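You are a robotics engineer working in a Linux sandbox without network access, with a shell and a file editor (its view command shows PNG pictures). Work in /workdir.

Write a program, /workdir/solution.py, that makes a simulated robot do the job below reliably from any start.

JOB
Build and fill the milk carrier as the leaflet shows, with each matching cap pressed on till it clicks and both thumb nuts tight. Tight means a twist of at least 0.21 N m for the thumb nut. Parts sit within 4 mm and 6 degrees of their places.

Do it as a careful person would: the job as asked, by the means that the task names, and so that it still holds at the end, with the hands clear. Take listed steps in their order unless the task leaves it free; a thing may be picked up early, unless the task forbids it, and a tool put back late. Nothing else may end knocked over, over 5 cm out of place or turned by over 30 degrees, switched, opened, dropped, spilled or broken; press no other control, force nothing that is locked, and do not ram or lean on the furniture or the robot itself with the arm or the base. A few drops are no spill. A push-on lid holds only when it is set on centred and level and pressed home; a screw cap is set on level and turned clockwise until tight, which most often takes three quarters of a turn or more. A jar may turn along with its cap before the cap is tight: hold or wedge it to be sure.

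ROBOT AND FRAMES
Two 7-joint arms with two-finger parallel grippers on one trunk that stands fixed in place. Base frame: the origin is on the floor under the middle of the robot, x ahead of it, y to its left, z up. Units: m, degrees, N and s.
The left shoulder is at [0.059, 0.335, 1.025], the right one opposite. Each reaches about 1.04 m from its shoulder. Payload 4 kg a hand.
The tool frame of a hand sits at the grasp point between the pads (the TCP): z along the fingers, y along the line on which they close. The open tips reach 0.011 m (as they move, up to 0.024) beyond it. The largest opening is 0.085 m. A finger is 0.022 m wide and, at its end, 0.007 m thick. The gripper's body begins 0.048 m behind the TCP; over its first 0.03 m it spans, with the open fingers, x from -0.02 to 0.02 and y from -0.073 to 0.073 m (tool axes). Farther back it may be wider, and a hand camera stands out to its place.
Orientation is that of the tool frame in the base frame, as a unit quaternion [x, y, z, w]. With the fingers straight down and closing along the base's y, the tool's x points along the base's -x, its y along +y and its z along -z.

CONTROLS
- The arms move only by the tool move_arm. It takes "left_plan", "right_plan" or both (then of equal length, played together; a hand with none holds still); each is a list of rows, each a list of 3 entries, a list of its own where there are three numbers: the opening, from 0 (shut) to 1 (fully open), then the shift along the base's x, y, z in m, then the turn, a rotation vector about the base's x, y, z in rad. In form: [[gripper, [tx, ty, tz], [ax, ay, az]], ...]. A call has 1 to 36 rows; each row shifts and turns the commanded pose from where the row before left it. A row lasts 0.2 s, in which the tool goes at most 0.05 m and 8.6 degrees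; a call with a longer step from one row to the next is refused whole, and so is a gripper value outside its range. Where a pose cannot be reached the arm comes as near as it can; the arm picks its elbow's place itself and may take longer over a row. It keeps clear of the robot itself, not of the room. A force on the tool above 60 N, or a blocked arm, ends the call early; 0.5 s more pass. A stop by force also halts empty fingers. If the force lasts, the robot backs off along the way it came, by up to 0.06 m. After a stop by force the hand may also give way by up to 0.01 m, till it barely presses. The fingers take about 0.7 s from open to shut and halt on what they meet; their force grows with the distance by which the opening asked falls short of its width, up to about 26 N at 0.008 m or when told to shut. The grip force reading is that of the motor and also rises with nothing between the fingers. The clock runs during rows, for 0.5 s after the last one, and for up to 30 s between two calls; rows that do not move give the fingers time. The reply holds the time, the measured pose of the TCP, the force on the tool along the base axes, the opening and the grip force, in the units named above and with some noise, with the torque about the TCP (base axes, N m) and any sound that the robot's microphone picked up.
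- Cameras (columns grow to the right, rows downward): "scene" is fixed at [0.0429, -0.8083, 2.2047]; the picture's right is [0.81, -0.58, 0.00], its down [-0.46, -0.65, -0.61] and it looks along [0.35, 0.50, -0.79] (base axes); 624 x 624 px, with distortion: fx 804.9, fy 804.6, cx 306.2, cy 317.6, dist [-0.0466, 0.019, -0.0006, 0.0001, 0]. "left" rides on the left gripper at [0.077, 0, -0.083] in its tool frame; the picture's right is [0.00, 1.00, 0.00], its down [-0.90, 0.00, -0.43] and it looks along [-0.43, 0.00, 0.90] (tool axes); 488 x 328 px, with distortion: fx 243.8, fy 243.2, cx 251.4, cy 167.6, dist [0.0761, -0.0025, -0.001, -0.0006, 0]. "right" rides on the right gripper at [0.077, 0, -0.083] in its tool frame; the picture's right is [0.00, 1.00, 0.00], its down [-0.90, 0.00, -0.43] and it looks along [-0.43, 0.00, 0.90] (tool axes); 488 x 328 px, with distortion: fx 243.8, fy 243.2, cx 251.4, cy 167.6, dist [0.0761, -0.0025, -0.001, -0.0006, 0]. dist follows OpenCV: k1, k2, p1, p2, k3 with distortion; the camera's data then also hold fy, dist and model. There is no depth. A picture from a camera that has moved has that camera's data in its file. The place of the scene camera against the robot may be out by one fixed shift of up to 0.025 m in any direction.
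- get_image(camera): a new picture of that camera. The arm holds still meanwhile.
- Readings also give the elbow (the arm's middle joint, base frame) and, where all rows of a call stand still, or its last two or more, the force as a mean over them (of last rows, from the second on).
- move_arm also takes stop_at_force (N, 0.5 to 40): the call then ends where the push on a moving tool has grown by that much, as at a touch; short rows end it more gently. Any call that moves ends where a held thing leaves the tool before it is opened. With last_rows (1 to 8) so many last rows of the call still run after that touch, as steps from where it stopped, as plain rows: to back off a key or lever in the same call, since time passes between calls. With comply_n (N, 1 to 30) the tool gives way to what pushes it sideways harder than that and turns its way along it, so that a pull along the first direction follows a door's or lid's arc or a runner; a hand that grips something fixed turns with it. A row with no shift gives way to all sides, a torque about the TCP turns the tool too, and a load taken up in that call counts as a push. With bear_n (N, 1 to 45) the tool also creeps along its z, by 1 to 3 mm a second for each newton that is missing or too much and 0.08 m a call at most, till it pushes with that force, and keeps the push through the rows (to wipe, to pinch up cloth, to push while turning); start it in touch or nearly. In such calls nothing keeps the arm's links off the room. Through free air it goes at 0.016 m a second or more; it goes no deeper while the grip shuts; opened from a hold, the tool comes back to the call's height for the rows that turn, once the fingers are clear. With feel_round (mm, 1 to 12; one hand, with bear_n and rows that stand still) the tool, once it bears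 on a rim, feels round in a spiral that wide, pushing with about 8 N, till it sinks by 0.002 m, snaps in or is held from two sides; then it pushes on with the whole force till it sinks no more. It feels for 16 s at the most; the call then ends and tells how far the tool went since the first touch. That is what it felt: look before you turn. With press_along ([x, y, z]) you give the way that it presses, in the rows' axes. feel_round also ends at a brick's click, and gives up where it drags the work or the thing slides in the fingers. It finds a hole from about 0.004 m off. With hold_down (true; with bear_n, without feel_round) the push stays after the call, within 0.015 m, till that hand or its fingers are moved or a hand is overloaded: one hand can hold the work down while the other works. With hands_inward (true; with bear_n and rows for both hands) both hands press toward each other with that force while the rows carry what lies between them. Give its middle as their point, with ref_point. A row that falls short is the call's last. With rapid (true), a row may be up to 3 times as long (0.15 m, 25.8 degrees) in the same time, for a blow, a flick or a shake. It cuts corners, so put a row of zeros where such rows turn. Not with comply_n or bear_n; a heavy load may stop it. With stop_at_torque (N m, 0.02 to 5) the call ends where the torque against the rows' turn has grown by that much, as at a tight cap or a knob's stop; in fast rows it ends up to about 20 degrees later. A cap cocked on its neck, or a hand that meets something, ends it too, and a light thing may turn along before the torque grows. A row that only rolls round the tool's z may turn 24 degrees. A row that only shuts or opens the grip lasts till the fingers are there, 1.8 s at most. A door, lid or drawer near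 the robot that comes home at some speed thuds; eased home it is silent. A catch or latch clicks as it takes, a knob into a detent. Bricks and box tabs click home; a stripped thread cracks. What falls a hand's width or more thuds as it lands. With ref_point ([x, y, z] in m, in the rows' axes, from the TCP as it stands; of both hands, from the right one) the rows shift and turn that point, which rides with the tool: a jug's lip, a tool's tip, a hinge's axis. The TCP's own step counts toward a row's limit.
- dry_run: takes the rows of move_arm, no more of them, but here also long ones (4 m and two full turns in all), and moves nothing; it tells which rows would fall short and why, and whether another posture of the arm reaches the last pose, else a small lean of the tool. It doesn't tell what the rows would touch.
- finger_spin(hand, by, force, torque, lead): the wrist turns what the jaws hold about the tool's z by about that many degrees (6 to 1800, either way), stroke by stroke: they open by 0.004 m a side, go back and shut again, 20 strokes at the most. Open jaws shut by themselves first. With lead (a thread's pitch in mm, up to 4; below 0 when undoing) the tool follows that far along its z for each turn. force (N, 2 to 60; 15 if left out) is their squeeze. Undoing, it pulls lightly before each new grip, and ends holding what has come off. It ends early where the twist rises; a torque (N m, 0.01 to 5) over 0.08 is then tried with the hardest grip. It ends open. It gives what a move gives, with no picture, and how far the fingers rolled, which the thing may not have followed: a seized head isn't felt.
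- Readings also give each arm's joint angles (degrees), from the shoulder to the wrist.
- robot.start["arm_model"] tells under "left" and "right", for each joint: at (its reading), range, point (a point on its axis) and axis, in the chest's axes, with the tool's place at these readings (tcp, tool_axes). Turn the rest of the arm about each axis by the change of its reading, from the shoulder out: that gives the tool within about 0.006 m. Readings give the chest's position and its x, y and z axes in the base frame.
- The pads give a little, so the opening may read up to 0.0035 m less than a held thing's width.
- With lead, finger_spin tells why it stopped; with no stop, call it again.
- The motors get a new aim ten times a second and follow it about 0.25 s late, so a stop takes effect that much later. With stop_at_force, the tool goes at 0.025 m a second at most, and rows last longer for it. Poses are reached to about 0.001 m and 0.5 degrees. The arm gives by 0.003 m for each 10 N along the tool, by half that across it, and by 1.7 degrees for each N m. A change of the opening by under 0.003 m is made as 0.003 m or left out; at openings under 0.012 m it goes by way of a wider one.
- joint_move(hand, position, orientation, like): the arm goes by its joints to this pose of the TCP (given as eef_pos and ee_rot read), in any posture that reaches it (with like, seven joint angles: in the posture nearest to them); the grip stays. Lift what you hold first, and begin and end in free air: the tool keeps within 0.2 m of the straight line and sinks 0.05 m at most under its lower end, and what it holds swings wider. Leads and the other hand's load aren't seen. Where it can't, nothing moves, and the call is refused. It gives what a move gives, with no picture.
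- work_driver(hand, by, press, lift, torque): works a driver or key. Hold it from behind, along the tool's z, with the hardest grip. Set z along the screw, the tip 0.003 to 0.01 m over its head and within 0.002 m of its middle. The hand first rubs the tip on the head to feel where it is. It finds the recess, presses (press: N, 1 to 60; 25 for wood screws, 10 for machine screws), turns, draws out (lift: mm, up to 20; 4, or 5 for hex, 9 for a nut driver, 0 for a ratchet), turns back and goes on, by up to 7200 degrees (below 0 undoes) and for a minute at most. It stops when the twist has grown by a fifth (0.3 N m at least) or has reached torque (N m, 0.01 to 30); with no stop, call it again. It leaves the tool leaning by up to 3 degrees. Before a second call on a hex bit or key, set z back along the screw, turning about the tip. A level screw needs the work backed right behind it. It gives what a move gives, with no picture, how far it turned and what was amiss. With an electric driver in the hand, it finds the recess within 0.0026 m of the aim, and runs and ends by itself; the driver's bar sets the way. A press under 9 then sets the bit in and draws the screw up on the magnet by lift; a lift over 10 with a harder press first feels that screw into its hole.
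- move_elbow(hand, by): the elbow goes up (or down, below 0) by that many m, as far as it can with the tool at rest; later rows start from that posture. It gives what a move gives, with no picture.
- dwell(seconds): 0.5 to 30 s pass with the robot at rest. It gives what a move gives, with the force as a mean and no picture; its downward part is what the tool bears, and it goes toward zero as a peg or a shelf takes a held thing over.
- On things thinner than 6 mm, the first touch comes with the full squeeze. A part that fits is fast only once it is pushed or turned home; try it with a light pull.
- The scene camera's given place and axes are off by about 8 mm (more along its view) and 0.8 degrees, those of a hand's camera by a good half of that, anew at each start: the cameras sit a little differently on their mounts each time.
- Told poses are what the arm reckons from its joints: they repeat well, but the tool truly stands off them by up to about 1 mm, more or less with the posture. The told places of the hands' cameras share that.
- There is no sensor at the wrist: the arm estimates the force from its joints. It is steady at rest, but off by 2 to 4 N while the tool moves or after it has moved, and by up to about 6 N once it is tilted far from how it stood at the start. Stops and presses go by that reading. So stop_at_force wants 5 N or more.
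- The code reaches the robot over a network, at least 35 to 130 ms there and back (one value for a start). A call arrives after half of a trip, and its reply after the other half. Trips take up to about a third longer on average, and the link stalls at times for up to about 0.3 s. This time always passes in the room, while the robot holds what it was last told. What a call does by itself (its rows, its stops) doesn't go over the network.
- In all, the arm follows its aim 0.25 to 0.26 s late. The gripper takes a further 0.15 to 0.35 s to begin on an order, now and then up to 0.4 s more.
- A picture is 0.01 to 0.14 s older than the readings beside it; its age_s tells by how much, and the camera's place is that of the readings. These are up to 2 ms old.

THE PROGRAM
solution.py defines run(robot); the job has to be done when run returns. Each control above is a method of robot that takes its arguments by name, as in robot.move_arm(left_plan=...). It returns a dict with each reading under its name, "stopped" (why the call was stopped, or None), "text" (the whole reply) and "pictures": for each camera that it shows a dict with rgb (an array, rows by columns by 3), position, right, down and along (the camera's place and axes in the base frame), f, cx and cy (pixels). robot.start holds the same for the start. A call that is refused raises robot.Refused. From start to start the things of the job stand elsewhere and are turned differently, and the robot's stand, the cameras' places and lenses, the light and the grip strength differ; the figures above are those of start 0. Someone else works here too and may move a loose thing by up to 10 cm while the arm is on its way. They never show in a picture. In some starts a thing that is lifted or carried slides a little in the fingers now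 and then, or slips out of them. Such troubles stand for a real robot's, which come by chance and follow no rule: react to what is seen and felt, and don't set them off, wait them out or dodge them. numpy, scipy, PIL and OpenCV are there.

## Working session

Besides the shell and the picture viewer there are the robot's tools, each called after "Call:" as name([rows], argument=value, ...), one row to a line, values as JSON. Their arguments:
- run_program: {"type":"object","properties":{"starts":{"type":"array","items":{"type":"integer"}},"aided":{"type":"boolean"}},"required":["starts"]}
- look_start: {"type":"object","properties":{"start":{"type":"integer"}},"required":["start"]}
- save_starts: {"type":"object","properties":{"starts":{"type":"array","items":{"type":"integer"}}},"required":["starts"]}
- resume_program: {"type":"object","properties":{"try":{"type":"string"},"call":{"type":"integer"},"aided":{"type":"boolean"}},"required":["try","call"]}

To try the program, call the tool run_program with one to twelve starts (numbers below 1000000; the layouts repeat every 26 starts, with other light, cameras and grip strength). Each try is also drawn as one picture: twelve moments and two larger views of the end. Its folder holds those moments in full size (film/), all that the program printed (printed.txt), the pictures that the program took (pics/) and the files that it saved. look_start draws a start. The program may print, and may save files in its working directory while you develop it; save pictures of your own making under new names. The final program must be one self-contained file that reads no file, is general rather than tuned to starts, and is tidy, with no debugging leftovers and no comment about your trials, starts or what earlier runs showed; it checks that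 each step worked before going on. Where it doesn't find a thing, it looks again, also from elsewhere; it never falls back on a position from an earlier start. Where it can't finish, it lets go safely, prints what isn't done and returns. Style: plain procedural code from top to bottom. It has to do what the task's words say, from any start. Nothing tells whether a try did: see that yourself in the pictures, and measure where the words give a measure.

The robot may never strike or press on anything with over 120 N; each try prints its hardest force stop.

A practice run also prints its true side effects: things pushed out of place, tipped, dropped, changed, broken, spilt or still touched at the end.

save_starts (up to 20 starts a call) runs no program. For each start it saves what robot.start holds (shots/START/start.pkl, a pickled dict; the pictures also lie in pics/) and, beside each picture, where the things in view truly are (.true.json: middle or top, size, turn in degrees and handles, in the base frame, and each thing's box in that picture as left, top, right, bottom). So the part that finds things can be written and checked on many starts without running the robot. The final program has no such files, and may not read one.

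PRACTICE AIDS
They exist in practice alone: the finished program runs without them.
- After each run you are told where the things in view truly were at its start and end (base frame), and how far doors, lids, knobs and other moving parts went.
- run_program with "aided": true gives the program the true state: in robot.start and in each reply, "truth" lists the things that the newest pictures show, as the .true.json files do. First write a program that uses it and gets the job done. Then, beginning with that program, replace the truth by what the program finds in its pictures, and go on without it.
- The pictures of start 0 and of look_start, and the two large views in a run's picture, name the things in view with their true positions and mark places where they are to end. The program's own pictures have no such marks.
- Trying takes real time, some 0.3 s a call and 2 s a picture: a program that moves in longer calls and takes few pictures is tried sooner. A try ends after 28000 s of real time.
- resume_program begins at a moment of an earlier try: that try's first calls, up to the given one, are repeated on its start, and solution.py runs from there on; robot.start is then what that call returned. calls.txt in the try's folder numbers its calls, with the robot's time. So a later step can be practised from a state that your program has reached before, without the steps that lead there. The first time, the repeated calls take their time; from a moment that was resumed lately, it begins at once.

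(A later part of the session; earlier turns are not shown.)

```bash
cd /workdir && cat src/c_vision.py src/d_plan.py
```

```text
# ---------------------------------------------------------------- seeing

def make_view(camera, picture):
    view = {"camera": camera, "image": picture["rgb"].astype(np.float32), "told": np.eye(4), "hand": NOTHING,
            "lens": (picture["f"], picture["fy"], picture["cx"], picture["cy"], *picture["dist"])}
    view["told"][:3] = np.column_stack([picture[key] for key in ("right", "down", "along", "position")])
    if camera in SIDES:
        view["tool"] = tool(camera)
        view["tool"][:3, :3] = view["told"][:3, :3] @ CAMERA_AXES.T
        view["told"][:3, 3] = placed(view["tool"], CAMERA_AT)
        view["hand"] = view["tool"] @ hand_boxes(float(np.clip(reading(camera, "opening"), 0, WIDEST)))[6:]
    return view


def snap(camera):
    view = make_view(camera, STATE["robot"].get_image(camera=camera)["pictures"][camera])
    if camera in SIDES and HANDS[camera]["holds"]:
        THINGS[HANDS[camera]["holds"]]["at"] = view["tool"] @ HANDS[camera]["grip"]
    return view


def moved(where, twist):
    """The frame shifted and turned in its own axes."""
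    step = np.eye(4)
    step[:3, :3], step[:3, 3] = cv2.Rodrigues(np.array(twist[3:], float))[0], twist[:3]
    return where @ step


def eye_of(view):
    return moved(view["told"], HANDS[view["camera"]]["mount"]) if view["camera"] in SIDES else view["told"]


def project(view, points, eye=None):
    """The pixels of points, and whether they lie in the picture."""
    eye = eye_of(view) if eye is None else eye
    local = (points - eye[:3, 3]) @ eye[:3, :3]
    fx, fy, cx, cy, k1, k2, p1, p2, k3 = view["lens"]
    x, y = local[..., 0] / np.maximum(local[..., 2], 0.005), local[..., 1] / np.maximum(local[..., 2], 0.005)
    r = np.minimum(x * x + y * y, 3.0)
    scale = 1 + r * (k1 + r * (k2 + r * k3))
    u = fx * (x * scale + 2 * p1 * x * y + p2 * (r + 2 * x * x)) + cx
    v = fy * (y * scale + 2 * p2 * x * y + p1 * (r + 2 * y * y)) + cy
    rows, columns = view["image"].shape[:2]
    return np.stack([u, v], -1), (local[..., 2] > 0.02) & (u > 3) & (u < columns - 4) & (v > 3) & (v < rows - 4)


def tints(view):
    logs = np.log(cv2.GaussianBlur(view["image"], (0, 0), 0.8) + 4)
    return np.dstack([logs[..., 0] - logs[..., 1], logs[..., 1] - logs[..., 2], logs[..., 1]])


def table_grey(views):
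    """The most common nearly neutral tint of middling brightness."""
    samples = np.vstack([tints(view)[::3, ::3].reshape(-1, 3) for view in views])
    samples = samples[(np.abs(samples - [0.02, 0.06, 4.65]) < [0.16, 0.16, 0.55]).all(1)]
    grey = np.median(samples, axis=0)
    for width in (0.08, 0.05, 0.04):
        grey = np.median(samples[(np.abs(samples - grey)[:, :2] < width).all(1)], axis=0)
    return grey


def colour_map(view):
    """For each pixel, one bit for each colour that it may have."""
    if "colours" not in view:
        tint = tints(view) - STATE.get(view["camera"] + " grey", table_grey([view]))
        view["colours"] = sum(2 ** bit * (cv2.inRange(tint, np.array(span[::2], float), np.array(span[1::2], float)) > 0)
                              for bit, span in enumerate(COLOURS.values()))
    return view["colours"]


def cover_map(view, names):
    """For each pixel, the height of the tallest known thing or finger that it shows."""
    cover = np.zeros(view["image"].shape[:2], np.float32)
    boxes = np.concatenate([boxes_of(names), view["hand"]])
    corners = (boxes[:, None, :3] @ np.array(list(itertools.product((-1, 1), (-1, 1), (-1, 1), (1,))))[..., None])[..., 0]
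    pixels, tops = np.clip(project(view, corners)[0], -2000, 2000), corners[..., 2].max(1)
    for i in np.argsort(tops):
        cv2.fillConvexPoly(cover, cv2.convexHull(pixels[i].round().astype(np.int32)), float(tops[i]))
    return cv2.dilate(cover, np.ones((5, 5), np.uint8))


def movables(but=()):
    return [name for name in THINGS if name not in ("table", "leaflet", *but)]


def probe(views, covers, samples, spots, is_round):
    """For a thing at each of the spots (x, y, z, yaw): in how many views each sample has its colour, and in how many it shows."""
    wanted = samples[:, 3].round().astype(int)
    hits, shown = np.zeros((2, len(spots), len(samples)))
    for view, cover in zip(views, covers):
        away = view["told"][:2, 3] - spots[:, :2]
        turn = np.exp(1j * (np.arctan2(away[:, 1:], away[:, :1]) if is_round else spots[:, 3:])) * (samples[:, 0] + 1j * samples[:, 1])
        points = spots[:, None, :3] + np.stack([turn.real, turn.imag, 0 * turn.real + samples[:, 2]], -1)
        pixels, inside = project(view, points)
        u, v = np.where(inside[..., None], pixels + 0.5, 0).astype(int).transpose(2, 0, 1)
        inside &= cover[v, u] < points[..., 2] + 0.001
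        hits += inside & ((colour_map(view)[v, u] & np.abs(wanted) > 0) == (wanted > 0))
        shown += inside
    return hits, shown


def candidates(of_kind, views, middle, radius, step=0.005, yaws=None):
    """Frames within the radius at which the colours fit this kind of thing, best first, with their scores."""
    model, covers = KINDS[of_kind], [cover_map(view, movables()) for view in views]
    samples, is_round = model["probes"], not model["symmetry"]
    if yaws is None:
        yaws = np.arange(0, model["symmetry"] or 0.1, min(1.5 * step / model["radius"], 20 * DEG))
    grid = np.mgrid[-radius:radius:step, -radius:radius:step].reshape(2, -1).T
    grid = grid[np.linalg.norm(grid, axis=1) < radius] + middle[:2]
    grid = np.column_stack([grid, np.full(len(grid), model["height"]), np.full(len(grid), yaws[len(yaws) // 2])])
    hits, shown = probe(views, covers, samples[:1], grid, is_round)
    grid = grid[(hits[:, 0] > 0.3 * shown[:, 0]) | (of_kind == "table")]
    spots, scores = [], []
    for yaw in yaws:
        spots.append(np.column_stack([grid[:, :3], np.full(len(grid), yaw)]))
        hits, shown = probe(views, covers, samples, spots[-1], is_round)
        scores.append(((hits + 0.1) / (shown + 0.2)) @ samples[:, 4])
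    spots, scores = np.vstack(spots), np.concatenate(scores)
    while len(spots) and scores.max() > 0.55:
        best = np.argmax(scores)
        yield frame(*spots[best]), scores[best]
        keep = np.linalg.norm((spots - spots[best])[:, :2], axis=1) > 0.025
        spots, scores = spots[keep], scores[keep]


def trace(view, name, span):
    """The points on a thing's edges that the view shows, their pixels and normals, and the contrast along each normal."""
    edges, where, eye = model_of(name)["edges"], THINGS[name]["at"], eye_of(view)
    points = placed(where, edges[:, :3])
    along, first, second = (edges[:, 3:12].reshape(-1, 3, 3) @ where[:3, :3].T).transpose(1, 0, 2)
    sight = eye[:3, 3] - points
    distance = np.linalg.norm(sight, axis=1)
    widths = np.column_stack([(first * sight).sum(1), (second * sight).sum(1)]) * edges[:, 12:] * view["lens"][0] / distance[:, None] ** 2
    outline = widths[:, 0] * widths[:, 1] < 0
    crease = (widths.min(1) > 2) & ((first * second).sum(1) < 0.87)
    pixels, inside = project(view, points)
    tangent = project(view, points + 0.001 * along)[0] - pixels
    keep = np.flatnonzero(inside & (outline | crease) & (np.linalg.norm(tangent, axis=1) > 0.3e-3 * view["lens"][0] / distance))
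    if len(keep):
        keep = keep[~hidden(eye[:3, 3], points[keep], np.concatenate([boxes_of(movables([name])), view["hand"]]))]
    if len(keep):
        keep = keep[~hidden(eye[:3, 3], points[keep], boxes_of([name]), 0.006)]
    if not len(keep):
        return None
    pixels, tangent = pixels[keep], unit(tangent[keep])
    normal = tangent[:, ::-1] * [-1, 1]
    half = int(4 * (np.clip(1.5 * span * view["lens"][0] / distance[keep].min(), 0, 45) + 4))
    line = pixels[:, None] + normal[:, None] * (np.arange(-half - 3, half + 4) / 4)[:, None]
    profile = sum(cv2.remap(view["image"], *(line + k * tangent[:, None]).astype(np.float32).transpose(2, 0, 1), cv2.INTER_CUBIC,
                            borderMode=cv2.BORDER_REPLICATE) for k in (-1, 0, 1)) / 3
    contrast = np.linalg.norm(profile[:, 6:] - profile[:, :-6], axis=2)
    level = cv2.blur(profile.mean(2), (25, 1))[:, 3:-3]
    return {"view": view, "points": edges[keep, :3], "pixels": pixels, "normal": normal, "contrast": contrast / (level + 30)}


def trace_all(views, name, span):
    """The traces of a thing and of the boards that it carries, with their points in its own frame."""
    traces = []
    for view, part in itertools.product(views, members(name)):
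        seen = trace(view, part, span) if part == name or THINGS[part]["kind"] not in LOOSE else None
        if seen:
            traces.append(dict(seen, points=placed(np.linalg.inv(THINGS[name]["at"]) @ THINGS[part]["at"], seen["points"])))
    return traces


def shifts(seen, where, eye=None):
    """How far along their normals the traced points lie, in pixels, with the thing at another frame."""
    return ((project(seen["view"], placed(where, seen["points"]), eye)[0] - seen["pixels"]) * seen["normal"]).sum(1)


def peaks(seen, near, width):
    """The place of the best edge within `width` pixels of `near` on each normal, and its weight."""
    contrast = seen["contrast"]
    half, rows = contrast.shape[1] // 2, np.arange(len(contrast))
    away = (np.arange(-half + 1, half) / 4 - near[:, None]) / width
    top = (contrast[:, 1:-1] >= contrast[:, 2:]) & (contrast[:, 1:-1] > contrast[:, :-2]) & (np.abs(away) < 1)
    merit = top * contrast[:, 1:-1] * (1 - 0.7 * away ** 2)
    index = np.argmax(merit, axis=1) + 1
    before, peak, after = contrast[rows, index - 1], contrast[rows, index], contrast[rows, index + 1]
    place = (index - half + 0.5 * (before - after) / np.minimum(before - 2 * peak + after, -1e-9)) / 4
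    weight = (merit.max(1) > 0) * np.clip((peak - 0.04) / 0.15, 0, 1)
    return np.where(weight > 0, place, near), weight


def edge_match(view, frames, points, normals, weights):
    """For each frame, how well the points lie on edges that run across their normals: near 1 on clear edges and 0 off them."""
    if "tensor" not in view:
        image = cv2.GaussianBlur(cv2.resize(view["image"], None, fx=3, fy=3, interpolation=cv2.INTER_CUBIC), (0, 0), 2)
        dy, dx = np.gradient(image, 1 / 3, axis=(0, 1))
        tensor = np.dstack([(dx * dx).sum(2), 2 * (dx * dy).sum(2), (dy * dy).sum(2)])
        usual = cv2.GaussianBlur(tensor[..., 0] + tensor[..., 2], (0, 0), 8) + (0.02 * (image.mean(2) + 30)) ** 2
        view["tensor"] = tensor / (2.5 * usual[..., None])
    pixels, inside = project(view, points @ frames[:, :3, :3].transpose(0, 2, 1) + frames[:, None, :3, 3])
    u, v = np.moveaxis(np.where(inside[..., None], 3 * pixels + 1.5, 0).astype(int), -1, 0)
    match = np.minimum((view["tensor"][v, u] * (normals[:, [0, 0, 1]] * normals[:, [0, 1, 1]])).sum(-1), 1.2)
    return (inside * match) @ weights / np.maximum(inside @ weights, 0.7 * weights.sum())


def on_table(name):
    """The ways in which a thing can move on the table, each scaled to move its edges by about one unit."""
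    model = model_of(name)
    return np.diag([1, 1, 0, 0, 0, 1 / model["radius"]])[[0, 1, 5] if model["symmetry"] else [0, 1]]


def align(name, views, span, ways=None, stiffness=None):
    """Move a thing's model onto its edges in the views, by up to `span` in each of the ways.

    Returns the share of its edge points that lie on edges and the uncertainty of each way.
    """
    ways = on_table(name) if ways is None else ways
    stiffness = np.full(len(ways), 0.3 / span) if stiffness is None else stiffness
    start, total = THINGS[name]["at"], np.zeros(len(ways))
    for coarse in (True, False):
        traces = trace_all(views, name, span if coarse else 0.001)
        if not traces:
            return 0.0, np.full(len(ways), span)
        slopes = [np.column_stack([shifts(seen, moved(start, (total + 1e-4 * way) @ ways)) for way in np.eye(len(ways))]) / 1e-4 for seen in traces]
        slope, step = np.vstack(slopes), np.zeros(len(ways))
        if coarse:
            count = min(len(ways), 3)
            steps = int(np.clip(span * np.percentile(np.abs(slope[:, :count]).max(1), 80), 2, 11))
            grid = np.array(list(itertools.product(np.linspace(-span, span, 2 * steps + 1), repeat=count)), np.float32)
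            merit = np.zeros(len(grid))
            for seen, part in zip(traces, slopes):
                few = slice(None, None, 1 + len(slope) // 500)
                contrast = np.tanh(seen["contrast"][few] / 0.25)
                index = np.clip(4 * grid @ part[few, :count].T.astype(np.float32) + contrast.shape[1] / 2, 0, contrast.shape[1] - 1)
                merit += contrast[np.arange(len(contrast)), index.astype(int)].sum(1)
            step[:count] = grid[np.argmax(merit * (1 - 0.03 * (grid ** 2).sum(1) / span ** 2))]
        for width in (2.5, 2.0) if coarse else (1.5, 1.5):
            place, weight = np.hstack([peaks(seen, part @ step, width) for seen, part in zip(traces, slopes)])
            for _ in range(4):
                trust = weight / (1 + ((place - slope @ step) / (0.3 * width)) ** 2)
                normal = slope.T @ (slope * trust[:, None]) + np.diag(stiffness ** 2)
                step = np.linalg.solve(normal, slope.T @ (trust * place) - stiffness ** 2 * total)
        total = total + step
        set_frame(name, moved(start, total @ ways))
    share = np.mean((weight > 0.3) * (np.abs(place - slope @ step) < 0.8)) * min(1, len(place) / 12)
    return share, 0.5 * np.sqrt(np.diag(np.linalg.inv(normal)))


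def search(of_kind, count, views, middle, radius, span=0.006, least=1.15, **grid):
    """The frames of up to `count` new things of a kind within the radius, whose colours and edges both fit."""
    tried = []
    for where, score in itertools.islice(candidates(of_kind, views, middle, radius, **grid), 2 * count + 4):
        add_thing("trial", of_kind, where)
        share = align("trial", views, span)[0]
        tried.append((score + share, THINGS.pop("trial")["at"]))
    taken, found = boxes_of(movables() if of_kind in LOOSE else []), []
    for merit, where in sorted(tried, key=lambda trial: -trial[0]):
        boxes = where @ KINDS[of_kind]["boxes"]
        if merit > least and len(found) < count and gaps(boxes[None], taken)[0] > -0.006:
            found.append(where)
            taken = np.concatenate([taken, boxes])
    return found


def paint_of(name, views):
    """Whether a bottle's label or a cap is red or green; None if the views don't show it."""
    spot = np.array([[*THINGS[name]["at"][:3, 3], 0]])
    samples = model_of(name)["probes"]
    samples = samples[samples[:, 3] == PAINT]
    covers = [cover_map(view, movables([name])) for view in views]
    red, green = (probe(views, covers, samples * [1, 1, 1, colours(paint) / PAINT, 1], spot, True)[0].sum() for paint in ("red", "green"))
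    return "red" if red > 2 * green + 1 else "green" if green > 2 * red + 1 else None


def calibrate(views):
    """Fit the mounts of the hands' cameras to the edges of the floor and of the shut pads."""
    blends = []
    for side in SIDES:
        own = [view for view in views if view["camera"] == side]
        blends += [dict(view, image=np.mean([each["image"] for each in own], axis=0), hand=NOTHING) for view in own[:1]]
    for floor_span, pad_span in ((0.016, None), (0.002, 0.012), (0.002, 0.002), (0.001, 0.001)):
        floor, found = THINGS["floor"]["at"], []
        for view in views:
            if align("floor", [view], floor_span)[0] > 0.4:
                found.append((None, trace(view, "floor", 0.001)))
            THINGS["floor"]["at"] = floor
        for view in blends if pad_span else ():
            add_thing("pads", "pads", view["tool"] @ PADS)
            align("pads", [view], pad_span, np.eye(6)[:2])
            found.append((view["tool"] @ PADS, trace(view, "pads", 0.001)))
            del THINGS["pads"]
        found = [(where, seen, *peaks(seen, np.zeros(len(seen["points"])), 1.5)) for where, seen in found if seen]

        def misfit(values):
            at, mount = moved(floor, values[12:] @ on_table("floor")), dict(zip(SIDES, values[:12].reshape(2, 6)))
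            errors = [(shifts(seen, at if where is None else where, moved(seen["view"]["told"], mount[seen["view"]["camera"]])) - place) * weight
                      for where, seen, place, weight in found]
            return np.concatenate(errors + [values * ([100, 100, 100, 50, 50, 50] * 2 + [10] * 3)])

        values = np.concatenate([HANDS[side]["mount"] for side in SIDES] + [np.zeros(3)])
        values = least_squares(misfit, values, loss="soft_l1", f_scale=0.3, x_scale=1e-3, max_nfev=25).x
        THINGS["floor"]["at"] = moved(floor, values[12:] @ on_table("floor"))
        for side, mount in zip(SIDES, values[:12].reshape(2, 6)):
            HANDS[side]["mount"] = mount


# ---------------------------------------------------------------- planning

# For each kind: its width between the pads, the room left on each side of it, the height of the finger tips on it,
# the places along it and the leans at which it may be held, and how far it is lifted straight up.
LEANS = np.arange(-40, 46, 5)
GRIPS = {"end board": (0.01, 0.005, 0.136, (-0.034, -0.029, 0.029, 0.034), np.arange(-30, 31, 3), 0.024),
         "long divider": (0.012, 0.004, 0.041, (-0.045, -0.036, -0.004, 0, 0.004, 0.036, 0.045), LEANS, 0.022),
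         "side board": (0.008, 0.004, 0.05, np.arange(-0.04, 0.041, 0.01), LEANS, 0.022),
         "short divider": (0.006, 0.003, 0.041, (-0.03, -0.024, 0.024, 0.03), LEANS, 0.022),
         "block": (0.026, 0.006, 0.077, (0,), LEANS, 0.012),
         "bottle": (0.033, 0.007, 0.123, (0,), LEANS, 0.012),
         "cap": (0.04, 0.007, 0.003, (0,), LEANS, 0.012),
         "nut": (0.028, 0.007, 0.003, (0,), LEANS, 0.012),
         "floor": (0.006, 0.01, ROD_TOP - 0.022, (0,), LEANS, 0.0),
         "bar": (0.017, 0.004, 0.003, np.arange(-0.06, 0.061, 0.02), LEANS, 0.012)}
CRUISE, HOVER, RAKE = TABLE + 0.16, 0.04, 0.07


def other(side):
    return SIDES[side == "left"]


def boxes_but(*names):
    return boxes_of([name for name in THINGS if name not in names])


def obstacles(side):
    """The boxes of the things that a hand doesn't hold, and of the other hand."""
    idle = HANDS[other(side)]
    return np.concatenate([boxes_but(HANDS[side]["holds"]), frame_of(idle["aim"]) @ hand_boxes(idle["opening"])])


def outline_of(side):
    """The boxes of a hand and of what it holds, in its tool frame."""
    hand = HANDS[side]
    if not hand["holds"]:
        return hand_boxes(hand["opening"])
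    return np.concatenate([hand_boxes(GRIPS[THINGS[hand["holds"]]["kind"]][0]), hand["grip"] @ model_of(hand["holds"])["boxes"]])


def room(poses, outline, fixed, far=0.03):
    poses = np.atleast_2d(poses)
    return np.concatenate([[]] + [gaps(frames_of(poses[first:first + 200])[:, None] @ outline, fixed, far) for first in range(0, len(poses), 200)])


def lowest(poses, outline):
    boxes = frames_of(poses)[:, None] @ outline
    return (boxes[..., 2, 3] - np.abs(boxes[..., 2, :3]).sum(-1)).min(1)


def within_reach(side, pose):
    """The pose, leaned and shifted sideways as little as it takes to bring it well within reach."""
    steps = np.diag([0.01, 0.01, 0, 0, 2 * DEG, 2 * DEG])
    for _ in range(60):
        trials = pose + np.vstack([np.zeros(6), steps, -steps])
        best = np.argmax(np.minimum(limits(side, trials) - 0.012, 0).sum(0))
        if best == 0:
            break
        pose = trials[best]
    return pose


def strain(side, path, outline, fixed):
    """By how much a path leaves the arm's reach or comes nearer to things than its ends make it."""
    poses = np.vstack([path[0], between(path, 0.012, 4 * DEG)])
    free, inside = room(poses, outline, fixed, 0.02), reach(side, poses)
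    gone = np.concatenate([[0], np.cumsum(np.linalg.norm(np.diff(poses, axis=0) * [1, 1, 1, 0.05, 0.05, 0.05], axis=1))])
    needed = np.minimum(np.minimum(free[0] + 0.04 * gone, free[-1] + 0.04 * (gone[-1] - gone)), 0.02) - 0.002
    return np.maximum(needed - free, 0) + np.maximum(min(inside[0], inside[-1], 0) - 0.001 - inside, 0)


def route(side, goal):
    """Poses that lead a hand to the goal: up above the loose things, across and down again."""
    start, outline, fixed = HANDS[side]["aim"], outline_of(side), obstacles(side)
    corners = np.array([start, (start + goal) / 2, goal])
    if np.linalg.norm((goal - start)[:2]) < 0.04 or lowest(corners, outline).min() > CRUISE:
        if not strain(side, [start, goal], outline, fixed).any():
            return [goal]
    best, least = None, np.inf
    for height in CRUISE + np.array([0, 0.045, 0.075, 0.11, 0.15]):
        via = corners
        for _ in range(2):
            via = np.array([within_reach(side, pose + UP * max(0, height - low)) for pose, low in zip(via, lowest(via, outline))])
        cost = strain(side, [start, *via, goal], outline, fixed).sum()
        if cost < least:
            best, least = via, cost
        if cost == 0:
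            break
    dice = np.random.default_rng(1)
    for _ in range(400):
        if least == 0:
            break
        via = best + dice.normal(size=(3, 6)) * [0.02, 0.02, 0.02, 0.15, 0.06, 0.06] * dice.choice([0, 0, 0.3, 1, 2.5], (3, 1))
        cost = strain(side, [start, *via, goal], outline, fixed).sum() + np.maximum(CRUISE - 0.005 - lowest(via[1], outline)[0], 0)
        if cost < least:
            best, least = via, cost
    if strain(side, [start, *best, goal], outline, fixed).max() > 0.004:
        raise Trouble("no clear way for the " + side + " hand")
    return [*best, goal]


def tips_at(where, lean, opening):
    """The tool frame with the finger tips at this frame's origin, pointing down and leaning toward its x."""
    return where @ frame(tilt=(0, -lean)) @ np.diag([1.0, -1, -1, 1]) @ frame(z=-tip_of(opening))


def grips_of(of_kind, leans=None):
    """Tool frames in the thing's own frame, and how awkward each is."""
    width, _, height, places, all_leans, _ = GRIPS[of_kind]
    flips = (0, np.pi) if KINDS[of_kind]["symmetry"] > np.pi else (0,)
    frames, costs = [], []
    for flip, place, lean in itertools.product(flips, places, (all_leans if leans is None else np.array(leans)) * DEG):
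        tips = height + (0.011 if height < 0.01 else 0.004) * abs(np.sin(lean))
        frames.append(tips_at(frame(place, 0, tips, flip), lean, width))
        costs.append(0.006 * abs(lean - 5 * DEG) + 0.04 * abs(place))
    return np.array(frames), np.array(costs)


def turns_of(of_kind):
    """The turns about the upright after which a thing looks the same."""
    step = KINDS[of_kind]["symmetry"] or 15 * DEG
    return np.array([frame(yaw=yaw) for yaw in np.arange(0, 2 * np.pi - 0.01, step)])


def backed(where, distance):
    """Tool frames drawn back along their fingers."""
    return where @ frame(z=-distance)


def rate(side, of_kind, paths, release, fixed):
    """How well a hand can follow each path of tool frames with the thing, and open and draw back at its frame number `release`."""
    width, spare = GRIPS[of_kind][:2]
    shape = paths.shape[:-3]
    paths = paths.reshape(-1, *paths.shape[-3:])
    frames = np.concatenate([paths, paths[:, [release]], backed(paths[:, [release]], 0.02), backed(paths[:, [release]], HOVER)], 1)
    poses = poses_of(side, frames).reshape(len(paths), -1, 6)
    inside = reach(side, poses.reshape(-1, 6)).reshape(len(paths), -1).min(1) - (np.ptp(poses[..., 3], axis=1) > np.pi)
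    merit, good = np.full(len(paths), -np.inf), np.flatnonzero(inside > 0)
    if len(good):
        free = np.minimum(room(poses[good, :-3].reshape(-1, 6), hand_boxes(width), fixed, 0.01).reshape(len(good), -1).min(1),
                          room(poses[good, -3:].reshape(-1, 6), hand_boxes(width + 2 * spare), fixed, 0.01).reshape(len(good), -1).min(1))
        roll = np.abs(poses[good, 0, 3] - azimuth(side, poses[good, 0]))
        merit[good] = np.where(free > 0.0015, np.minimum(free, 0.007) + 0.25 * np.minimum(inside[good], 0.02) - 0.0006 * roll, -np.inf)
    return merit.reshape(shape)


def plan(of_kind, where, ways, fixed, leans=None):
    """The best hand and grip to take a thing and lead it along one of the ways (lists of its frames); None if there is none."""
    (grips, costs), same = grips_of(of_kind, leans), turns_of(of_kind)
    starts = np.array([where, frame(z=GRIPS[of_kind][5]) @ where]) @ same[:, None]
    ways = np.concatenate([np.array(way) @ same[:, None] for way in ways])
    best = None
    for side in STATE["sides"]:
        taking = rate(side, of_kind, starts @ grips[:, None, None], 0, fixed)
        useful = np.flatnonzero(np.isfinite(taking.max(1)))
        if len(useful):
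            giving = rate(side, of_kind, ways @ grips[useful, None, None], -1, fixed)
            merit = taking[useful].max(1) + giving.max(1) - costs[useful]
            i = np.argmax(merit)
            if merit[i] > (best["merit"] if best else -np.inf):
                turn = same[np.argmax(taking[useful[i]])]
                best = {"merit": merit[i], "side": side, "grip": turn @ grips[useful[i]],
                        "way": ways[np.argmax(giving[i])] @ np.linalg.inv(turn)}
    return best


def plan_seating(of_kind, where, seats, floor, fixed):
    """A plan that brings a part to one of the seats. A nut needs an upright hand, to be turned."""
    ways = [floor @ np.array(way) for seat in seats for way in ways_to(of_kind, seat)]
    return plan(of_kind, where, ways, fixed, (0,) if of_kind == "nut" else None)


def ways_to(of_kind, seat):
    """The ways by which a part goes to its seat, as frames on the carrier's floor."""
    if of_kind == "end board":
        return [[seat @ frame(0, 0.02, 0.045), seat @ frame(z=0.017), seat]]
    if of_kind in ("long divider", "side board"):
        inward = frame(-0.45 * seat[0, 3], 0, 0.088)
        return [[inward @ seat @ frame(yaw=yaw), seat @ frame(z=0.082), seat] for yaw in (-28 * DEG, 28 * DEG)]
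    return [[seat @ frame(z={"cap": 0.026, "bar": 0.048, "nut": 0.024}.get(of_kind, 0.085)), seat]]


BOTTLE_SEATS = [(x, y, "red" if x * y > 0 else "green") for x in (0.0355, -0.0355) for y in (0.0505, -0.0505)]
SEATS = {"end board": [frame(0, -0.091), frame(0, 0.091, yaw=np.pi)],
         "long divider": [frame(yaw=90 * DEG)],
         "side board": [frame(x, yaw=90 * DEG) for x in (0.069, -0.069)],
         "short divider": [frame(0, y) for y in (-0.018, 0.018)],
         "block": [frame(x) for x in (0.0355, -0.0355)],
         "bottle": [frame(x, y) for x, y, _ in BOTTLE_SEATS],
         "cap": [frame(x, y, 0.128) for x, y, _ in BOTTLE_SEATS],
         "bar": [frame(z=0.16, yaw=90 * DEG)],
         "nut": [frame(0, y, 0.1815) for y in (-ROD, ROD)]}
```

```bash
cd /workdir && cat src/e_look.py src/f_handle.py
```

```text
# ---------------------------------------------------------------- going places and looking

def is_held(side, name):
    return -0.005 < reading(side, "opening") - GRIPS[THINGS[name]["kind"]][0] < 0.008 and reading(side, "opening") > 0.002


def check_held(side):
    name = HANDS[side]["holds"]
    if name and not is_held(side, name):
        HANDS[side]["holds"] = None
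        raise Dropped(name)


def go(side, goal, opening=None):
    """Travel to a pose through free air."""
    if opening is not None:
        HANDS[side]["opening"] = opening
    for _ in range(3):
        path = [pose for pose in route(side, goal) for _ in range(2)]
        stopped = move(side, *path, step=0.03 if HANDS[side]["holds"] else 0.045)
        check_held(side)
        if not stopped:
            if not HANDS[side]["holds"]:
                HANDS[side]["aim"] = goal + 0.3 * (pose_of(side, tool(side), goal[3]) - goal)
            return
        move(side, within_reach(side, HANDS[side]["aim"] + 0.02 * UP), step=0.01)
    raise Trouble(f"the {side} arm was held up: {stopped}")


def parking(side):
    heading = azimuth(side, HANDS[side]["home"])
    return np.array([*(HANDS[side]["shoulder"][:2] + 0.38 * np.array([np.cos(heading), np.sin(heading)])), 1.1, heading, 0, -15 * DEG])


def park(side):
    if np.abs(HANDS[side]["aim"] - parking(side)).max() > 0.02:
        go(side, parking(side))


def travel(side, goal, opening=None):
    park(other(side))
    go(side, goal, opening)


def viewpoint(side, target, distance, heading, roll, lean, needed):
    """The pose nearest to the wanted one from which a hand's camera looks at the target, and how far off it is."""
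    options = np.array(list(itertools.product(np.arange(0, 0.2, 0.025), np.array([0, -30, 30, -60, 60]) * DEG,
                                              np.array([0, -45, 45, -90, 90]) * DEG, np.arange(-30, 41, 5) * DEG)))
    frames = np.tile(np.eye(4), (len(options), 1, 1))
    frames[:, :3, :3] = Rotation.from_euler("ZYZ", [heading, -lean, roll] + options[:, [1, 3, 2]] * [1, -1, 1]).as_matrix() @ DOWN
    eyes = target - (distance + options[:, :1]) * (frames[:, :3, :3] @ CAMERA_AXES[:, 2])
    frames[:, :3, 3] = eyes - frames[:, :3, :3] @ CAMERA_AT
    poses, costs = poses_of(side, frames), np.abs(options) @ [6, 1, 1, 1.5]
    outline, fixed = outline_of(side), boxes_but(HANDS[side]["holds"])
    good = (reach(side, poses) > 0.004) & (lowest(poses, outline) > STATE["ceiling"])
    for i in sorted(np.flatnonzero(good), key=costs.__getitem__)[:300]:
        if room(poses[i], outline, fixed)[0] > 0.025 and not (needed and hidden(eyes[i], target[None], boxes_of(needed), 0.004)[0]):
            return poses[i], costs[i]
    return None, np.inf


def watch(target, distance, heading=None, roll=0.0, lean=26 * DEG, sides=None, past=()):
    """A list with a view of the target, past the named things, from the hand that does it best; empty if none can."""
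    options = []
    for side in sides or STATE["sides"]:
        pose, cost = viewpoint(side, target, distance, azimuth(side, target) if heading is None else heading, roll, lean, list(past))
        options.append((cost + np.linalg.norm(target - HANDS[side]["shoulder"]), side, pose))
    _, side, pose = min(options, key=lambda option: option[0])
    if pose is None:
        return []
    travel(side, pose, None if HANDS[side]["holds"] else 0.0)
    return [snap(side)]


def by_distance(point, sides=SIDES):
    return sorted(sides, key=lambda side: np.linalg.norm(point[:3] - HANDS[side]["shoulder"]))


def learn_grey(views):
    for side in {view["camera"] for view in views}:
        STATE[side + " grey"] = table_grey([view for view in views if view["camera"] == side])
    for view in views:
        view.pop("colours", None)


def find_floor():
    """Look where the scene camera is aimed, and then around there, for the carrier's floor."""
    scene = STATE["robot"].start["pictures"]["scene"]
    position, along = np.array(scene["position"]), np.array(scene["along"])
    middle = position + along * (TABLE - position[2]) / along[2]
    ahead, views = frame(*middle, np.arctan2(middle[1], middle[0])), []
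    for offset in ((0, 0), (-0.05, -0.15), (-0.05, 0.15), (0.1, 0), (0, -0.3)):
        target = placed(ahead, [*offset, 0])
        views += watch(target, 0.45, sides=by_distance(target)[:1])
        found = search("floor", 1, views[-2:], target, 0.4, span=0.012, least=1.2, step=0.01)
        if found:
            flip = abs(wrapped(yaw_of(found[0]) - yaw_of(ahead))) > np.pi / 2
            add_thing("floor", "floor", found[0] @ frame(yaw=np.pi * flip))
            return views
    raise Trouble("the carrier's floor was not found")


def find_fixed(of_kind, views, middle, radius, **options):
    """Find a large thing, with more views of where it should be if these don't show it."""
    for distance, roll in ((0.45, 0), (0.5, 40 * DEG), (0.5, -40 * DEG), (None, None)):
        found = search(of_kind, 1, views, middle, radius, span=0.012, least=0.85, **options)
        if found:
            return add_thing(of_kind, of_kind, found[0])
        views += watch(middle, distance, roll=roll) if distance else []
    raise Trouble(f"the {of_kind} was not found")


def find_loose(views):
    """Add the loose things that are still missing and that the views show. Returns whether all are known."""
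    middle = placed(THINGS["table"]["at"], [0.25, -0.55, 0])
    for of_kind, count in LOOSE.items():
        missing = [name for name in (f"{of_kind} {k + 1}" for k in range(count)) if name not in THINGS]
        for name, where in zip(missing, search(of_kind, len(missing), views, middle, 0.62, least=1.35) if missing else []):
            add_thing(name, of_kind, where)
            if of_kind in ("bottle", "cap"):
                THINGS[name]["paint"] = paint_of(name, views)
                if not THINGS[name]["paint"]:
                    del THINGS[name]
    return sum(thing["kind"] in LOOSE for thing in THINGS.values()) == sum(LOOSE.values())


def survey():
    """Find everything on the table, and learn how the hands' cameras sit."""
    STATE.update(ceiling=TABLE + 0.25, sides=SIDES)
    for side in SIDES:
        move(side, np.array([*HANDS[side]["aim"][:2], 1.1, *HANDS[side]["aim"][3:]]), parking(side), opening=0.0)
    views = find_floor()
    middle = THINGS["floor"]["at"][:3, 3]
    STATE["sides"] = [side for side in SIDES if np.linalg.norm(middle - HANDS[side]["shoulder"]) < 0.92] or by_distance(middle)[:1]
    for side, (roll, lean) in itertools.product(STATE["sides"], ((-80, 15), (0, 26), (80, 15))):
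        views += watch(middle, 0.36, roll=roll * DEG, lean=lean * DEG, sides=[side])
    views = [view for view in views if view["camera"] in STATE["sides"]]
    learn_grey(views)
    calibrate(views)
    find_fixed("rack", views, middle, 0.45, step=0.008)
    for name, of_kind, y, z in RACK:
        add_thing(name, of_kind, THINGS["rack"]["at"] @ frame(0, y, z), "rack")
    away = THINGS["rack"]["at"][:3, 3] - middle
    ahead = frame(*middle[:2], TABLE, np.arctan2(-away[0], away[1]))
    for y in (0.12, 0.36):
        views += watch(placed(ahead, [-0.1, y, 0]), 0.45, yaw_of(ahead))
    find_fixed("table", views, placed(ahead, [-0.22, 0.58, 0]), 0.25, step=0.012, yaws=yaw_of(ahead) + np.arange(-24, 25, 1.5) * DEG)
    table = THINGS["table"]["at"]
    for x, y, lean in ((0.14, -0.12, 26), (0.3, -0.15, 35), (0.3, -0.5, 35), (0.1, -0.6, 26), (0.3, -0.85, 35), (0.1, -0.9, 26)):
        views += watch(placed(table, [x, y, 0]), 0.45, yaw_of(table), lean=lean * DEG)
    learn_grey(views)
    find_fixed("leaflet", views, placed(ahead, [0.22, 0, 0]), 0.25, step=0.008, yaws=yaw_of(table) + np.arange(-30, 31, 2) * DEG)
    align("rack", views, 0.003)
    STATE.update(ceiling=CRUISE, survey=views)
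    for roll in (50 * DEG, -50 * DEG, None):
        if find_loose(views):
            return
        for x, y in itertools.product((0.12, 0.35), (-0.12, -0.4, -0.7, -0.95)) if roll else ():
            views += watch(placed(table, [x, y, 0]), 0.4, roll=roll)
    raise Trouble("some of the parts were not found")


def colour_fit(name, views):
    """How well the colours at a loose thing's place fit it; None where too little of that place is in view."""
    model, where = model_of(name), THINGS[name]["at"]
    hits, shown = probe(views, [cover_map(view, movables([name])) for view in views], model["probes"],
                        np.array([[*where[:3, 3], yaw_of(where)]]), not model["symmetry"])
    weights = (shown[0] > 0) * model["probes"][:, 4]
    return (hits[0] / np.maximum(shown[0], 1)) @ weights / weights.sum() if weights.sum() > 0.75 else None


def find_again(name, views):
    """Look for a loose thing that isn't where it was: near there first, then farther off."""
    thing = THINGS.pop(name)
    middle, views = np.array([*thing["at"][:2, 3], TABLE]), list(views)
    for roll, radius in ((0, 0.15), (60, 0.15), (-60, 0.3), (0, 0.6)):
        views += watch(middle, 0.25 + 0.4 * radius, roll=roll * DEG)
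        for where in search(thing["kind"], 2, views, middle, radius, least=1.35):
            THINGS[name] = dict(thing, at=where)
            if "paint" not in thing or paint_of(name, views) == thing["paint"]:
                return
            del THINGS[name]
    raise Trouble(f"the {thing['kind']} was not found again")


def loose_things():
    held = [hand["holds"] for hand in HANDS.values()]
    return [name for name, thing in THINGS.items() if thing["kind"] in LOOSE and not thing["on"] and name not in held]


def refresh(views):
    """Find the loose things again that the views show to have left their places. Returns whether there were any."""
    gone = [name for name in loose_things() if (colour_fit(name, views) or 1) < 0.5]
    for name in gone:
        find_again(name, views)
    return bool(gone)


def locate(name, views):
    """Take a thing's exact place from the views. Returns whether they show it there."""
    before = THINGS[name]["at"]
    for span in (0.003, 0.012):
        if align(name, views, span)[0] > 0.5:
            return True
        set_frame(name, before)
    return False


# ---------------------------------------------------------------- taking and putting down

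def apart(first, second):
    """The distance and the angle between two frames."""
    step = np.linalg.inv(first) @ second
    return np.linalg.norm(step[:3, 3]), np.linalg.norm(cv2.Rodrigues(step[:3, :3])[0])


def aim_at(side, where):
    """The pose for a tool frame near the hand's present one."""
    return pose_of(side, where, HANDS[side]["aim"][3])


def close_in(name, side, grip):
    """Bring the open hand over the thing, looking on the way. Returns whether the thing is still where it was."""
    width, spare = GRIPS[THINGS[name]["kind"]][:2]
    before = THINGS[name]["at"]
    hover = pose_of(side, backed(before @ grip, HOVER))
    rise = CRUISE + 0.01 - lowest(hover, hand_boxes(width))[0]
    if rise > 0.02:
        travel(side, within_reach(side, hover + rise * UP), width + 2 * spare)
        if refresh([snap(side)]):
            return False
    travel(side, hover, width + 2 * spare)
    views = [snap(side)]
    if not locate(THINGS[name]["on"] or name, views):
        if THINGS[name]["kind"] in LOOSE:
            find_again(name, views)
        return False
    shift, turn = apart(before, THINGS[name]["at"])
    return shift < 0.006 and turn < 6 * DEG


def between_pads(side, name, planned):
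    """A thing's frame in the tool frame, once the pads have centred and squared it."""
    grip = np.linalg.inv(tool(side)) @ THINGS[name]["at"]
    square = np.eye(4)
    square[:3, :3] = cv2.Rodrigues(np.cross(grip[:3, :3] @ planned[:3, 1], [0, 1, 0]))[0]
    grip = square @ grip
    return frame(y=-placed(grip, planned[:3, 3])[1]) @ grip


def let_go(side, of_kind):
    """Open the fingers a little and draw the hand back along them."""
    width, spare = GRIPS[of_kind][:2]
    HANDS[side]["holds"] = None
    move(side, opening=max(width + 2 * spare, 0.0125), rest=2)
    move(side, aim_at(side, backed(frame_of(HANDS[side]["aim"]), HOVER)), step=0.01, rest=1)


def take(name, chosen):
    """Pick a thing up as planned. Returns whether it is in the hand."""
    side, grip, of_kind = chosen["side"], chosen["grip"], THINGS[name]["kind"]
    if not close_in(name, side, grip):
        return False
    at = THINGS[name]["at"] @ grip
    stopped = move(side, aim_at(side, backed(at, 0.8 * HOVER)), aim_at(side, at), step=0.005, rest=1, stop_at_force=8)
    if not stopped:
        move(side, opening=0.0, rest=2)
    if stopped or not is_held(side, name):
        let_go(side, of_kind)
        return False
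    HANDS[side].update(holds=name, grip=between_pads(side, name, grip))
    THINGS[name]["on"] = None
    move(side, HANDS[side]["aim"] + GRIPS[of_kind][5] * UP, step=0.005, stop_at_force=20)
    check_held(side)
    return True


def holding_at(side, where):
    """The pose that brings the held thing to this frame."""
    return pose_of(side, where @ np.linalg.inv(HANDS[side]["grip"]))


def look_at_load(side, view):
    """Take from the view whether the held thing has slid along the fingers or turned between the pads.

    Of the flat boards and the bar the camera sees only the top, which doesn't tell; they right themselves as they go in.
    """
    name, hand = HANDS[side]["holds"], HANDS[side]
    seen = None if THINGS[name]["kind"] in PLAIN else trace(view, name, 0.001)
    if not seen:
        return
    lever = max(0.03, 0.6 * np.linalg.norm(hand["grip"][:3, 3]))
    slips = np.array(list(itertools.product(np.arange(-20, 27) * 0.0005, np.arange(-0.25, 0.25, 0.0005 / lever), np.arange(-2, 3) * 0.0005)))
    steps = np.tile(np.eye(4), (len(slips), 1, 1))
    steps[:, :3, :3] = Rotation.from_rotvec(slips[:, 1:2] * [0, 1, 0]).as_matrix()
    steps[:, :3, 3] = slips[:, [2, 1, 0]] * [1, 0, 1] + [0, 0, 0.012] - 0.012 * steps[:, :3, 2]
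    points = placed(hand["grip"], seen["points"])
    moves = np.array([shifts(seen, view["tool"] @ step @ hand["grip"]) for step in (frame(z=0.002), frame(tilt=(0, 0.002 / lever)))])
    weights = np.minimum(np.abs(moves).max(0) / 2, 1) ** 2
    if THINGS[name]["kind"] == "end board":
        weights *= np.abs(seen["normal"][:, 1]) > 0.7
    use = weights > 0.1
    merit = np.concatenate([edge_match(view, view["tool"] @ some, points[use], seen["normal"][use], weights[use]) for some in np.array_split(steps, 20)])
    sizes = np.abs(slips * [1, lever, 1])
    best = np.argmax(merit - np.minimum(sizes[:, :2], 0.003).sum(1) * 30 - sizes @ [3, 3, 30]);STATE['gain']=(merit[best],merit[sizes[:,:2].max(1)<0.0006].max())
    if sizes[best, :2].max() > 0.0017:
        hand["grip"] = steps[best] @ hand["grip"]
        THINGS[name]["at"] = view["tool"] @ hand["grip"]


def put_down(side, spot):
    name = HANDS[side]["holds"]
    travel(side, holding_at(side, frame(z=0.025) @ spot))
    look_at_load(side, snap(side))
    move(side, holding_at(side, frame(z=0.008) @ spot), step=0.005, stop_at_force=8)
    move(side, holding_at(side, frame(z=-0.0015) @ spot), step=0.002, stop_at_force=8)
    let_go(side, THINGS[name]["kind"])
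    THINGS[name]["at"] = spot
    views = [snap(side)]
    if not locate(name, views):
        find_again(name, views)


def finished(floor):
    """The boxes of the carrier with all its boards, standing there."""
    boards = [seat @ KINDS[of_kind]["boxes"] for of_kind, seats in SEATS.items() if of_kind not in LOOSE for seat in seats]
    return floor @ np.concatenate([KINDS["floor"]["boxes"], *boards])


def surroundings(floor):
    """The boxes of the fixed things and of the carrier, once it is built there."""
    return np.concatenate([boxes_of(["table", "leaflet", "rack"]), finished(floor)])


def free_spots(name, keep_clear):
    """Places on the open table for a loose thing, those with room around them and near the arms first."""
    model, table, views = model_of(name), THINGS["table"]["at"], STATE["survey"]
    yaws = np.arange(0, model["symmetry"] or 0.1, 30 * DEG)
    spots = np.array([table @ frame(x, -y, 0, yaw) for x in np.arange(0.04, 0.4, 0.02) for y in np.arange(0.08, 1.1, 0.02) for yaw in yaws])
    distance = np.min([np.linalg.norm(spots[:, :2, 3] - HANDS[side]["shoulder"][:2], axis=1) for side in STATE["sides"]], axis=0)
    spots, distance = spots[distance < 0.82], distance[distance < 0.82]
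    around = np.abs(model["boxes"][0, [0, 1], [0, 1]]).max() if not model["symmetry"] else model["boxes"][0, [0, 1], [0, 1]]
    hits, shown = probe(views, [cover_map(view, []) for view in views], probes((GREY, oblong(*(around + np.full(2, 0.02))), 0)),
                        np.column_stack([spots[:, :3, 3], np.arctan2(spots[:, 1, 0], spots[:, 0, 0])]), False)
    inside = np.linalg.inv(table) @ spots @ model["boxes"][0]
    on_table = ((hits > 0.3 * shown).all(1) | (inside[:, 1, 3] > -0.7)) & (inside[:, 0, 3] - np.abs(inside[:, 0, :3]).sum(1) > 0.015)
    spots, distance = spots[on_table], distance[on_table]
    fixed = np.concatenate([boxes_but(name, "table"), boxes_of(["table"])[:1], keep_clear])
    free = np.concatenate([gaps(spots[first:first + 300, None] @ model["boxes"][:4], fixed, 0.07) for first in range(0, len(spots), 300)])
    merit = free - 0.25 * np.maximum(np.abs(distance - 0.56) - 0.1, 0) - 0.02 * np.linalg.norm(spots[:, :2, 3] - THINGS[name]["at"][:2, 3], axis=1)
    return [spots[i] for i in np.argsort(-merit) if free[i] > 0.015]


def set_aside(name, floor, keep_clear=NOTHING, depth=0):
    """Move a loose thing to a spot from which it can go into the carrier, once that stands at `floor`."""
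    of_kind = THINGS[name]["kind"]
    for _ in range(5):
        where, chosen = THINGS[name]["at"], None
        if plan(of_kind, where, [[where]], boxes_but(name)):
            for spot in free_spots(name, np.concatenate([finished(floor), keep_clear]))[:120:2]:
                chosen = plan(of_kind, where, [[frame(z=0.025) @ spot, spot]], boxes_but(name))
                if chosen and plan_seating(of_kind, spot, SEATS[of_kind], floor, surroundings(floor)):
                    break
                chosen = None
        if chosen and take(name, chosen):
            return put_down(chosen["side"], chosen["way"][-1])
        if not chosen:
            near = [other_name for other_name in loose_things() if other_name != name and gaps(boxes_of([name])[None], boxes_of([other_name]), 0.08)[0] < 0.08]
            if not near or depth > 1:
                break
            set_aside(max(near, key=lambda n: np.ptp(model_of(n)["edges"][:, 2]) - apart(where, THINGS[n]["at"])[0]), floor, keep_clear, depth + 1)
    raise Trouble(f"the {of_kind} could not be moved to a better place")


# ---------------------------------------------------------------- making room to work

def rake_path(side, where, distance, fixed):
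    """Tool frames that bring the open fingers down behind the bar and draw it along its y, and the room that they have."""
    best, most = None, 0.0015
    for place, first, last in itertools.product((0, -0.03, 0.03), np.arange(10, 46, 5) * DEG, np.arange(0, 41, 10) * DEG):
        stops = []
        for drawn, lean in zip(np.linspace(-0.006, distance, 6), np.linspace(first, last, 6)):
            behind = 0.0085 + 0.011 * np.tan(lean) + 0.011 * np.cos(lean)
            stops.append(tips_at(where @ frame(place, drawn - behind, 0.004 + 0.011 * np.sin(lean), -90 * DEG), lean, RAKE))
        clear = where @ frame(y=-0.004) @ np.linalg.inv(where) @ stops[-1]
        path = poses_of(side, np.array([backed(stops[0], HOVER), *stops, clear, backed(clear, HOVER)]))
        inside = reach(side, path).min()
        if inside > 0.002:
            merit = min(room(path, hand_boxes(RAKE), fixed, 0.004).min(), inside) - 0.001 * first - 0.01 * abs(place)
            if merit > most:
                best, most = path, merit
    return best


def draw_in(name, later):
    """Where the bar lies too far off to be taken, draw it nearer with the open fingers."""
    floor = THINGS["floor"]["at"]
    for _ in range(4):
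        where, fixed, options = THINGS[name]["at"], boxes_but(name), []
        if where[:2, 1] @ where[:2, 3] > 0:
            where = THINGS[name]["at"] = where @ frame(yaw=np.pi)
        for distance in np.arange(0, 0.2, 0.015):
            spot = where @ frame(y=distance)
            if distance and gaps((spot @ KINDS["bar"]["boxes"])[None], np.concatenate([later[2:], boxes_but(name, "table")]))[0] < 0.012:
                break
            chosen = plan_seating("bar", spot, SEATS["bar"], floor, later) or plan("bar", spot, [[spot]], fixed)
            options.append(((chosen["merit"] if chosen else -1) - 0.02 * distance, distance))
        merit, distance = max(options)
        if options[0][0] > min(merit - 0.003, 0.01) > -0.5:
            return
        paths = [(side, rake_path(side, where, distance or options[-1][1], fixed)) for side in by_distance(where[:3, 3], STATE["sides"])]
        side, path = next((each for each in paths if each[1] is not None), (None, None))
        if side is None:
            return
        travel(side, path[0], RAKE)
        views = [snap(side)]
        if locate(name, views) and apart(where, THINGS[name]["at"])[0] < 0.004:
            move(side, *path[1:-1], step=0.005, turn=3 * DEG, stop_at_force=10)
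            move(side, aim_at(side, backed(frame_of(HANDS[side]["aim"]), HOVER)), step=0.01, rest=1)
            THINGS[name]["at"] = where @ frame(y=distance or options[-1][1])
            views = [snap(side)]
        if not locate(name, views):
            find_again(name, views)


def is_workable(floor):
    """Whether the arms reach every seat of the boards and nuts with the floor standing there."""
    for of_kind in ("end board", "side board", "nut"):
        for seat in SEATS[of_kind]:
            sources = [floor @ seat] if of_kind == "nut" else [THINGS["rack"]["at"] @ frame(0, y, z) for _, k, y, z in RACK if k == of_kind]
            chosen = plan_seating(of_kind, sources[0], [seat], floor, NOTHING)
            if not chosen or chosen["merit"] < 0.014:
                return False
    return True


def working_place():
    """Where the floor is to stand: where it is, or else near the table's front edge, beside the rack."""
    floor, table = THINGS["floor"]["at"], THINGS["table"]["at"]
    if is_workable(floor):
        return floor
    beside = (np.linalg.inv(table) @ THINGS["rack"]["at"])[1, 3] - 0.2
    places = [table @ frame(0.12, beside - shift, 0.016, 4 * DEG) for shift in np.arange(0, 0.12, 0.005)]
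    return next(place for place in places if gaps((place @ KINDS["floor"]["boxes"])[None], boxes_of(["rack"]))[0] > 0.02)


def floor_path(goal, count):
    start = THINGS["floor"]["at"]
    turn = wrapped(yaw_of(goal) - yaw_of(start))
    return np.array([frame(*(start[:3, 3] + t * (goal - start)[:3, 3]), yaw_of(start) + t * turn) for t in np.linspace(0, 1, count)])


def shift_floor(goal):
    """Take the floor by its two rods and carry it to the goal, just above the table."""
    views = watch(THINGS["floor"]["at"][:3, 3], 0.33)
    if refresh(views) or not locate("floor", views):
        return
    grips, costs = grips_of("floor")
    path, holds = floor_path(goal, 28), {}
    for side, y in zip(SIDES, (ROD, -ROD)):
        options = np.concatenate([frame(0, y, 0, yaw) @ grips for yaw in (0, np.pi / 6, -np.pi / 6)])
        merit = rate(side, "floor", path[[0, -1]] @ options[:, None], 0, boxes_but(*members("floor"))) - np.tile(costs, 3)
        if not np.isfinite(merit.max()):
            raise Trouble("the rods of the floor are out of reach")
        holds[side] = options[np.argmax(merit)]
    for side in by_distance(HANDS["left"]["aim"]):
        go(side, pose_of(side, backed(path[0] @ holds[side], HOVER)), 0.026)
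    if locate("floor", [snap(side) for side in SIDES]) and apart(path[0], THINGS["floor"]["at"])[0] < 0.006:
        path = floor_path(goal, 28)
        stopped = [move(side, aim_at(side, path[0] @ holds[side]), step=0.005, stop_at_force=8) for side in SIDES]
        if not any(stopped):
            for side in SIDES:
                HANDS[side]["opening"] = 0.0
            play({side: np.tile(HANDS[side]["aim"], (6, 1)) for side in SIDES})
            if all(is_held(side, "floor") for side in SIDES):
                lifted = np.array([frame(z=0.003) @ path[0], *(frame(z=0.006) @ path), frame(z=0.003) @ path[-1], path[-1], path[-1]])
                play({side: np.vstack([HANDS[side]["aim"], poses_of(side, lifted @ holds[side])]) for side in SIDES}, stop_at_force=25)
                left, right = (placed(tool(side) @ np.linalg.inv(holds[side]), [0, y, 0]) for side, y in zip(SIDES, (ROD, -ROD)))
                set_frame("floor", frame(*(left + right)[:2] / 2, TABLE + 0.016, np.arctan2((right - left)[0], (left - right)[1])))
        for side in SIDES:
            let_go(side, "floor")
        locate("floor", [snap(side) for side in SIDES])


def make_room():
    """Move the floor to where the arms can work on it, and move the loose things that would be out of their reach."""
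    goal = working_place()
    for _ in range(4):
        if apart(goal, THINGS["floor"]["at"])[0] < 0.008:
            break
        swept = floor_path(goal, 6) @ KINDS["floor"]["boxes"][0]
        for name in loose_things():
            if gaps(boxes_of([name])[None], swept)[0] < 0.012:
                set_aside(name, goal, swept)
        shift_floor(goal)
    floor = THINGS["floor"]["at"]
    later = np.concatenate([surroundings(floor), [floor @ box(-0.055, 0.055, -0.07, 0.07, 0, 0.145)]])
    for name in loose_things():
        of_kind, where = THINGS[name]["kind"], THINGS[name]["at"]
        if of_kind == "bar":
            draw_in(name, later)
        elif not plan(of_kind, where, [[where]], later, np.arange(-30, 31, 5)):
            set_aside(name, floor)
```

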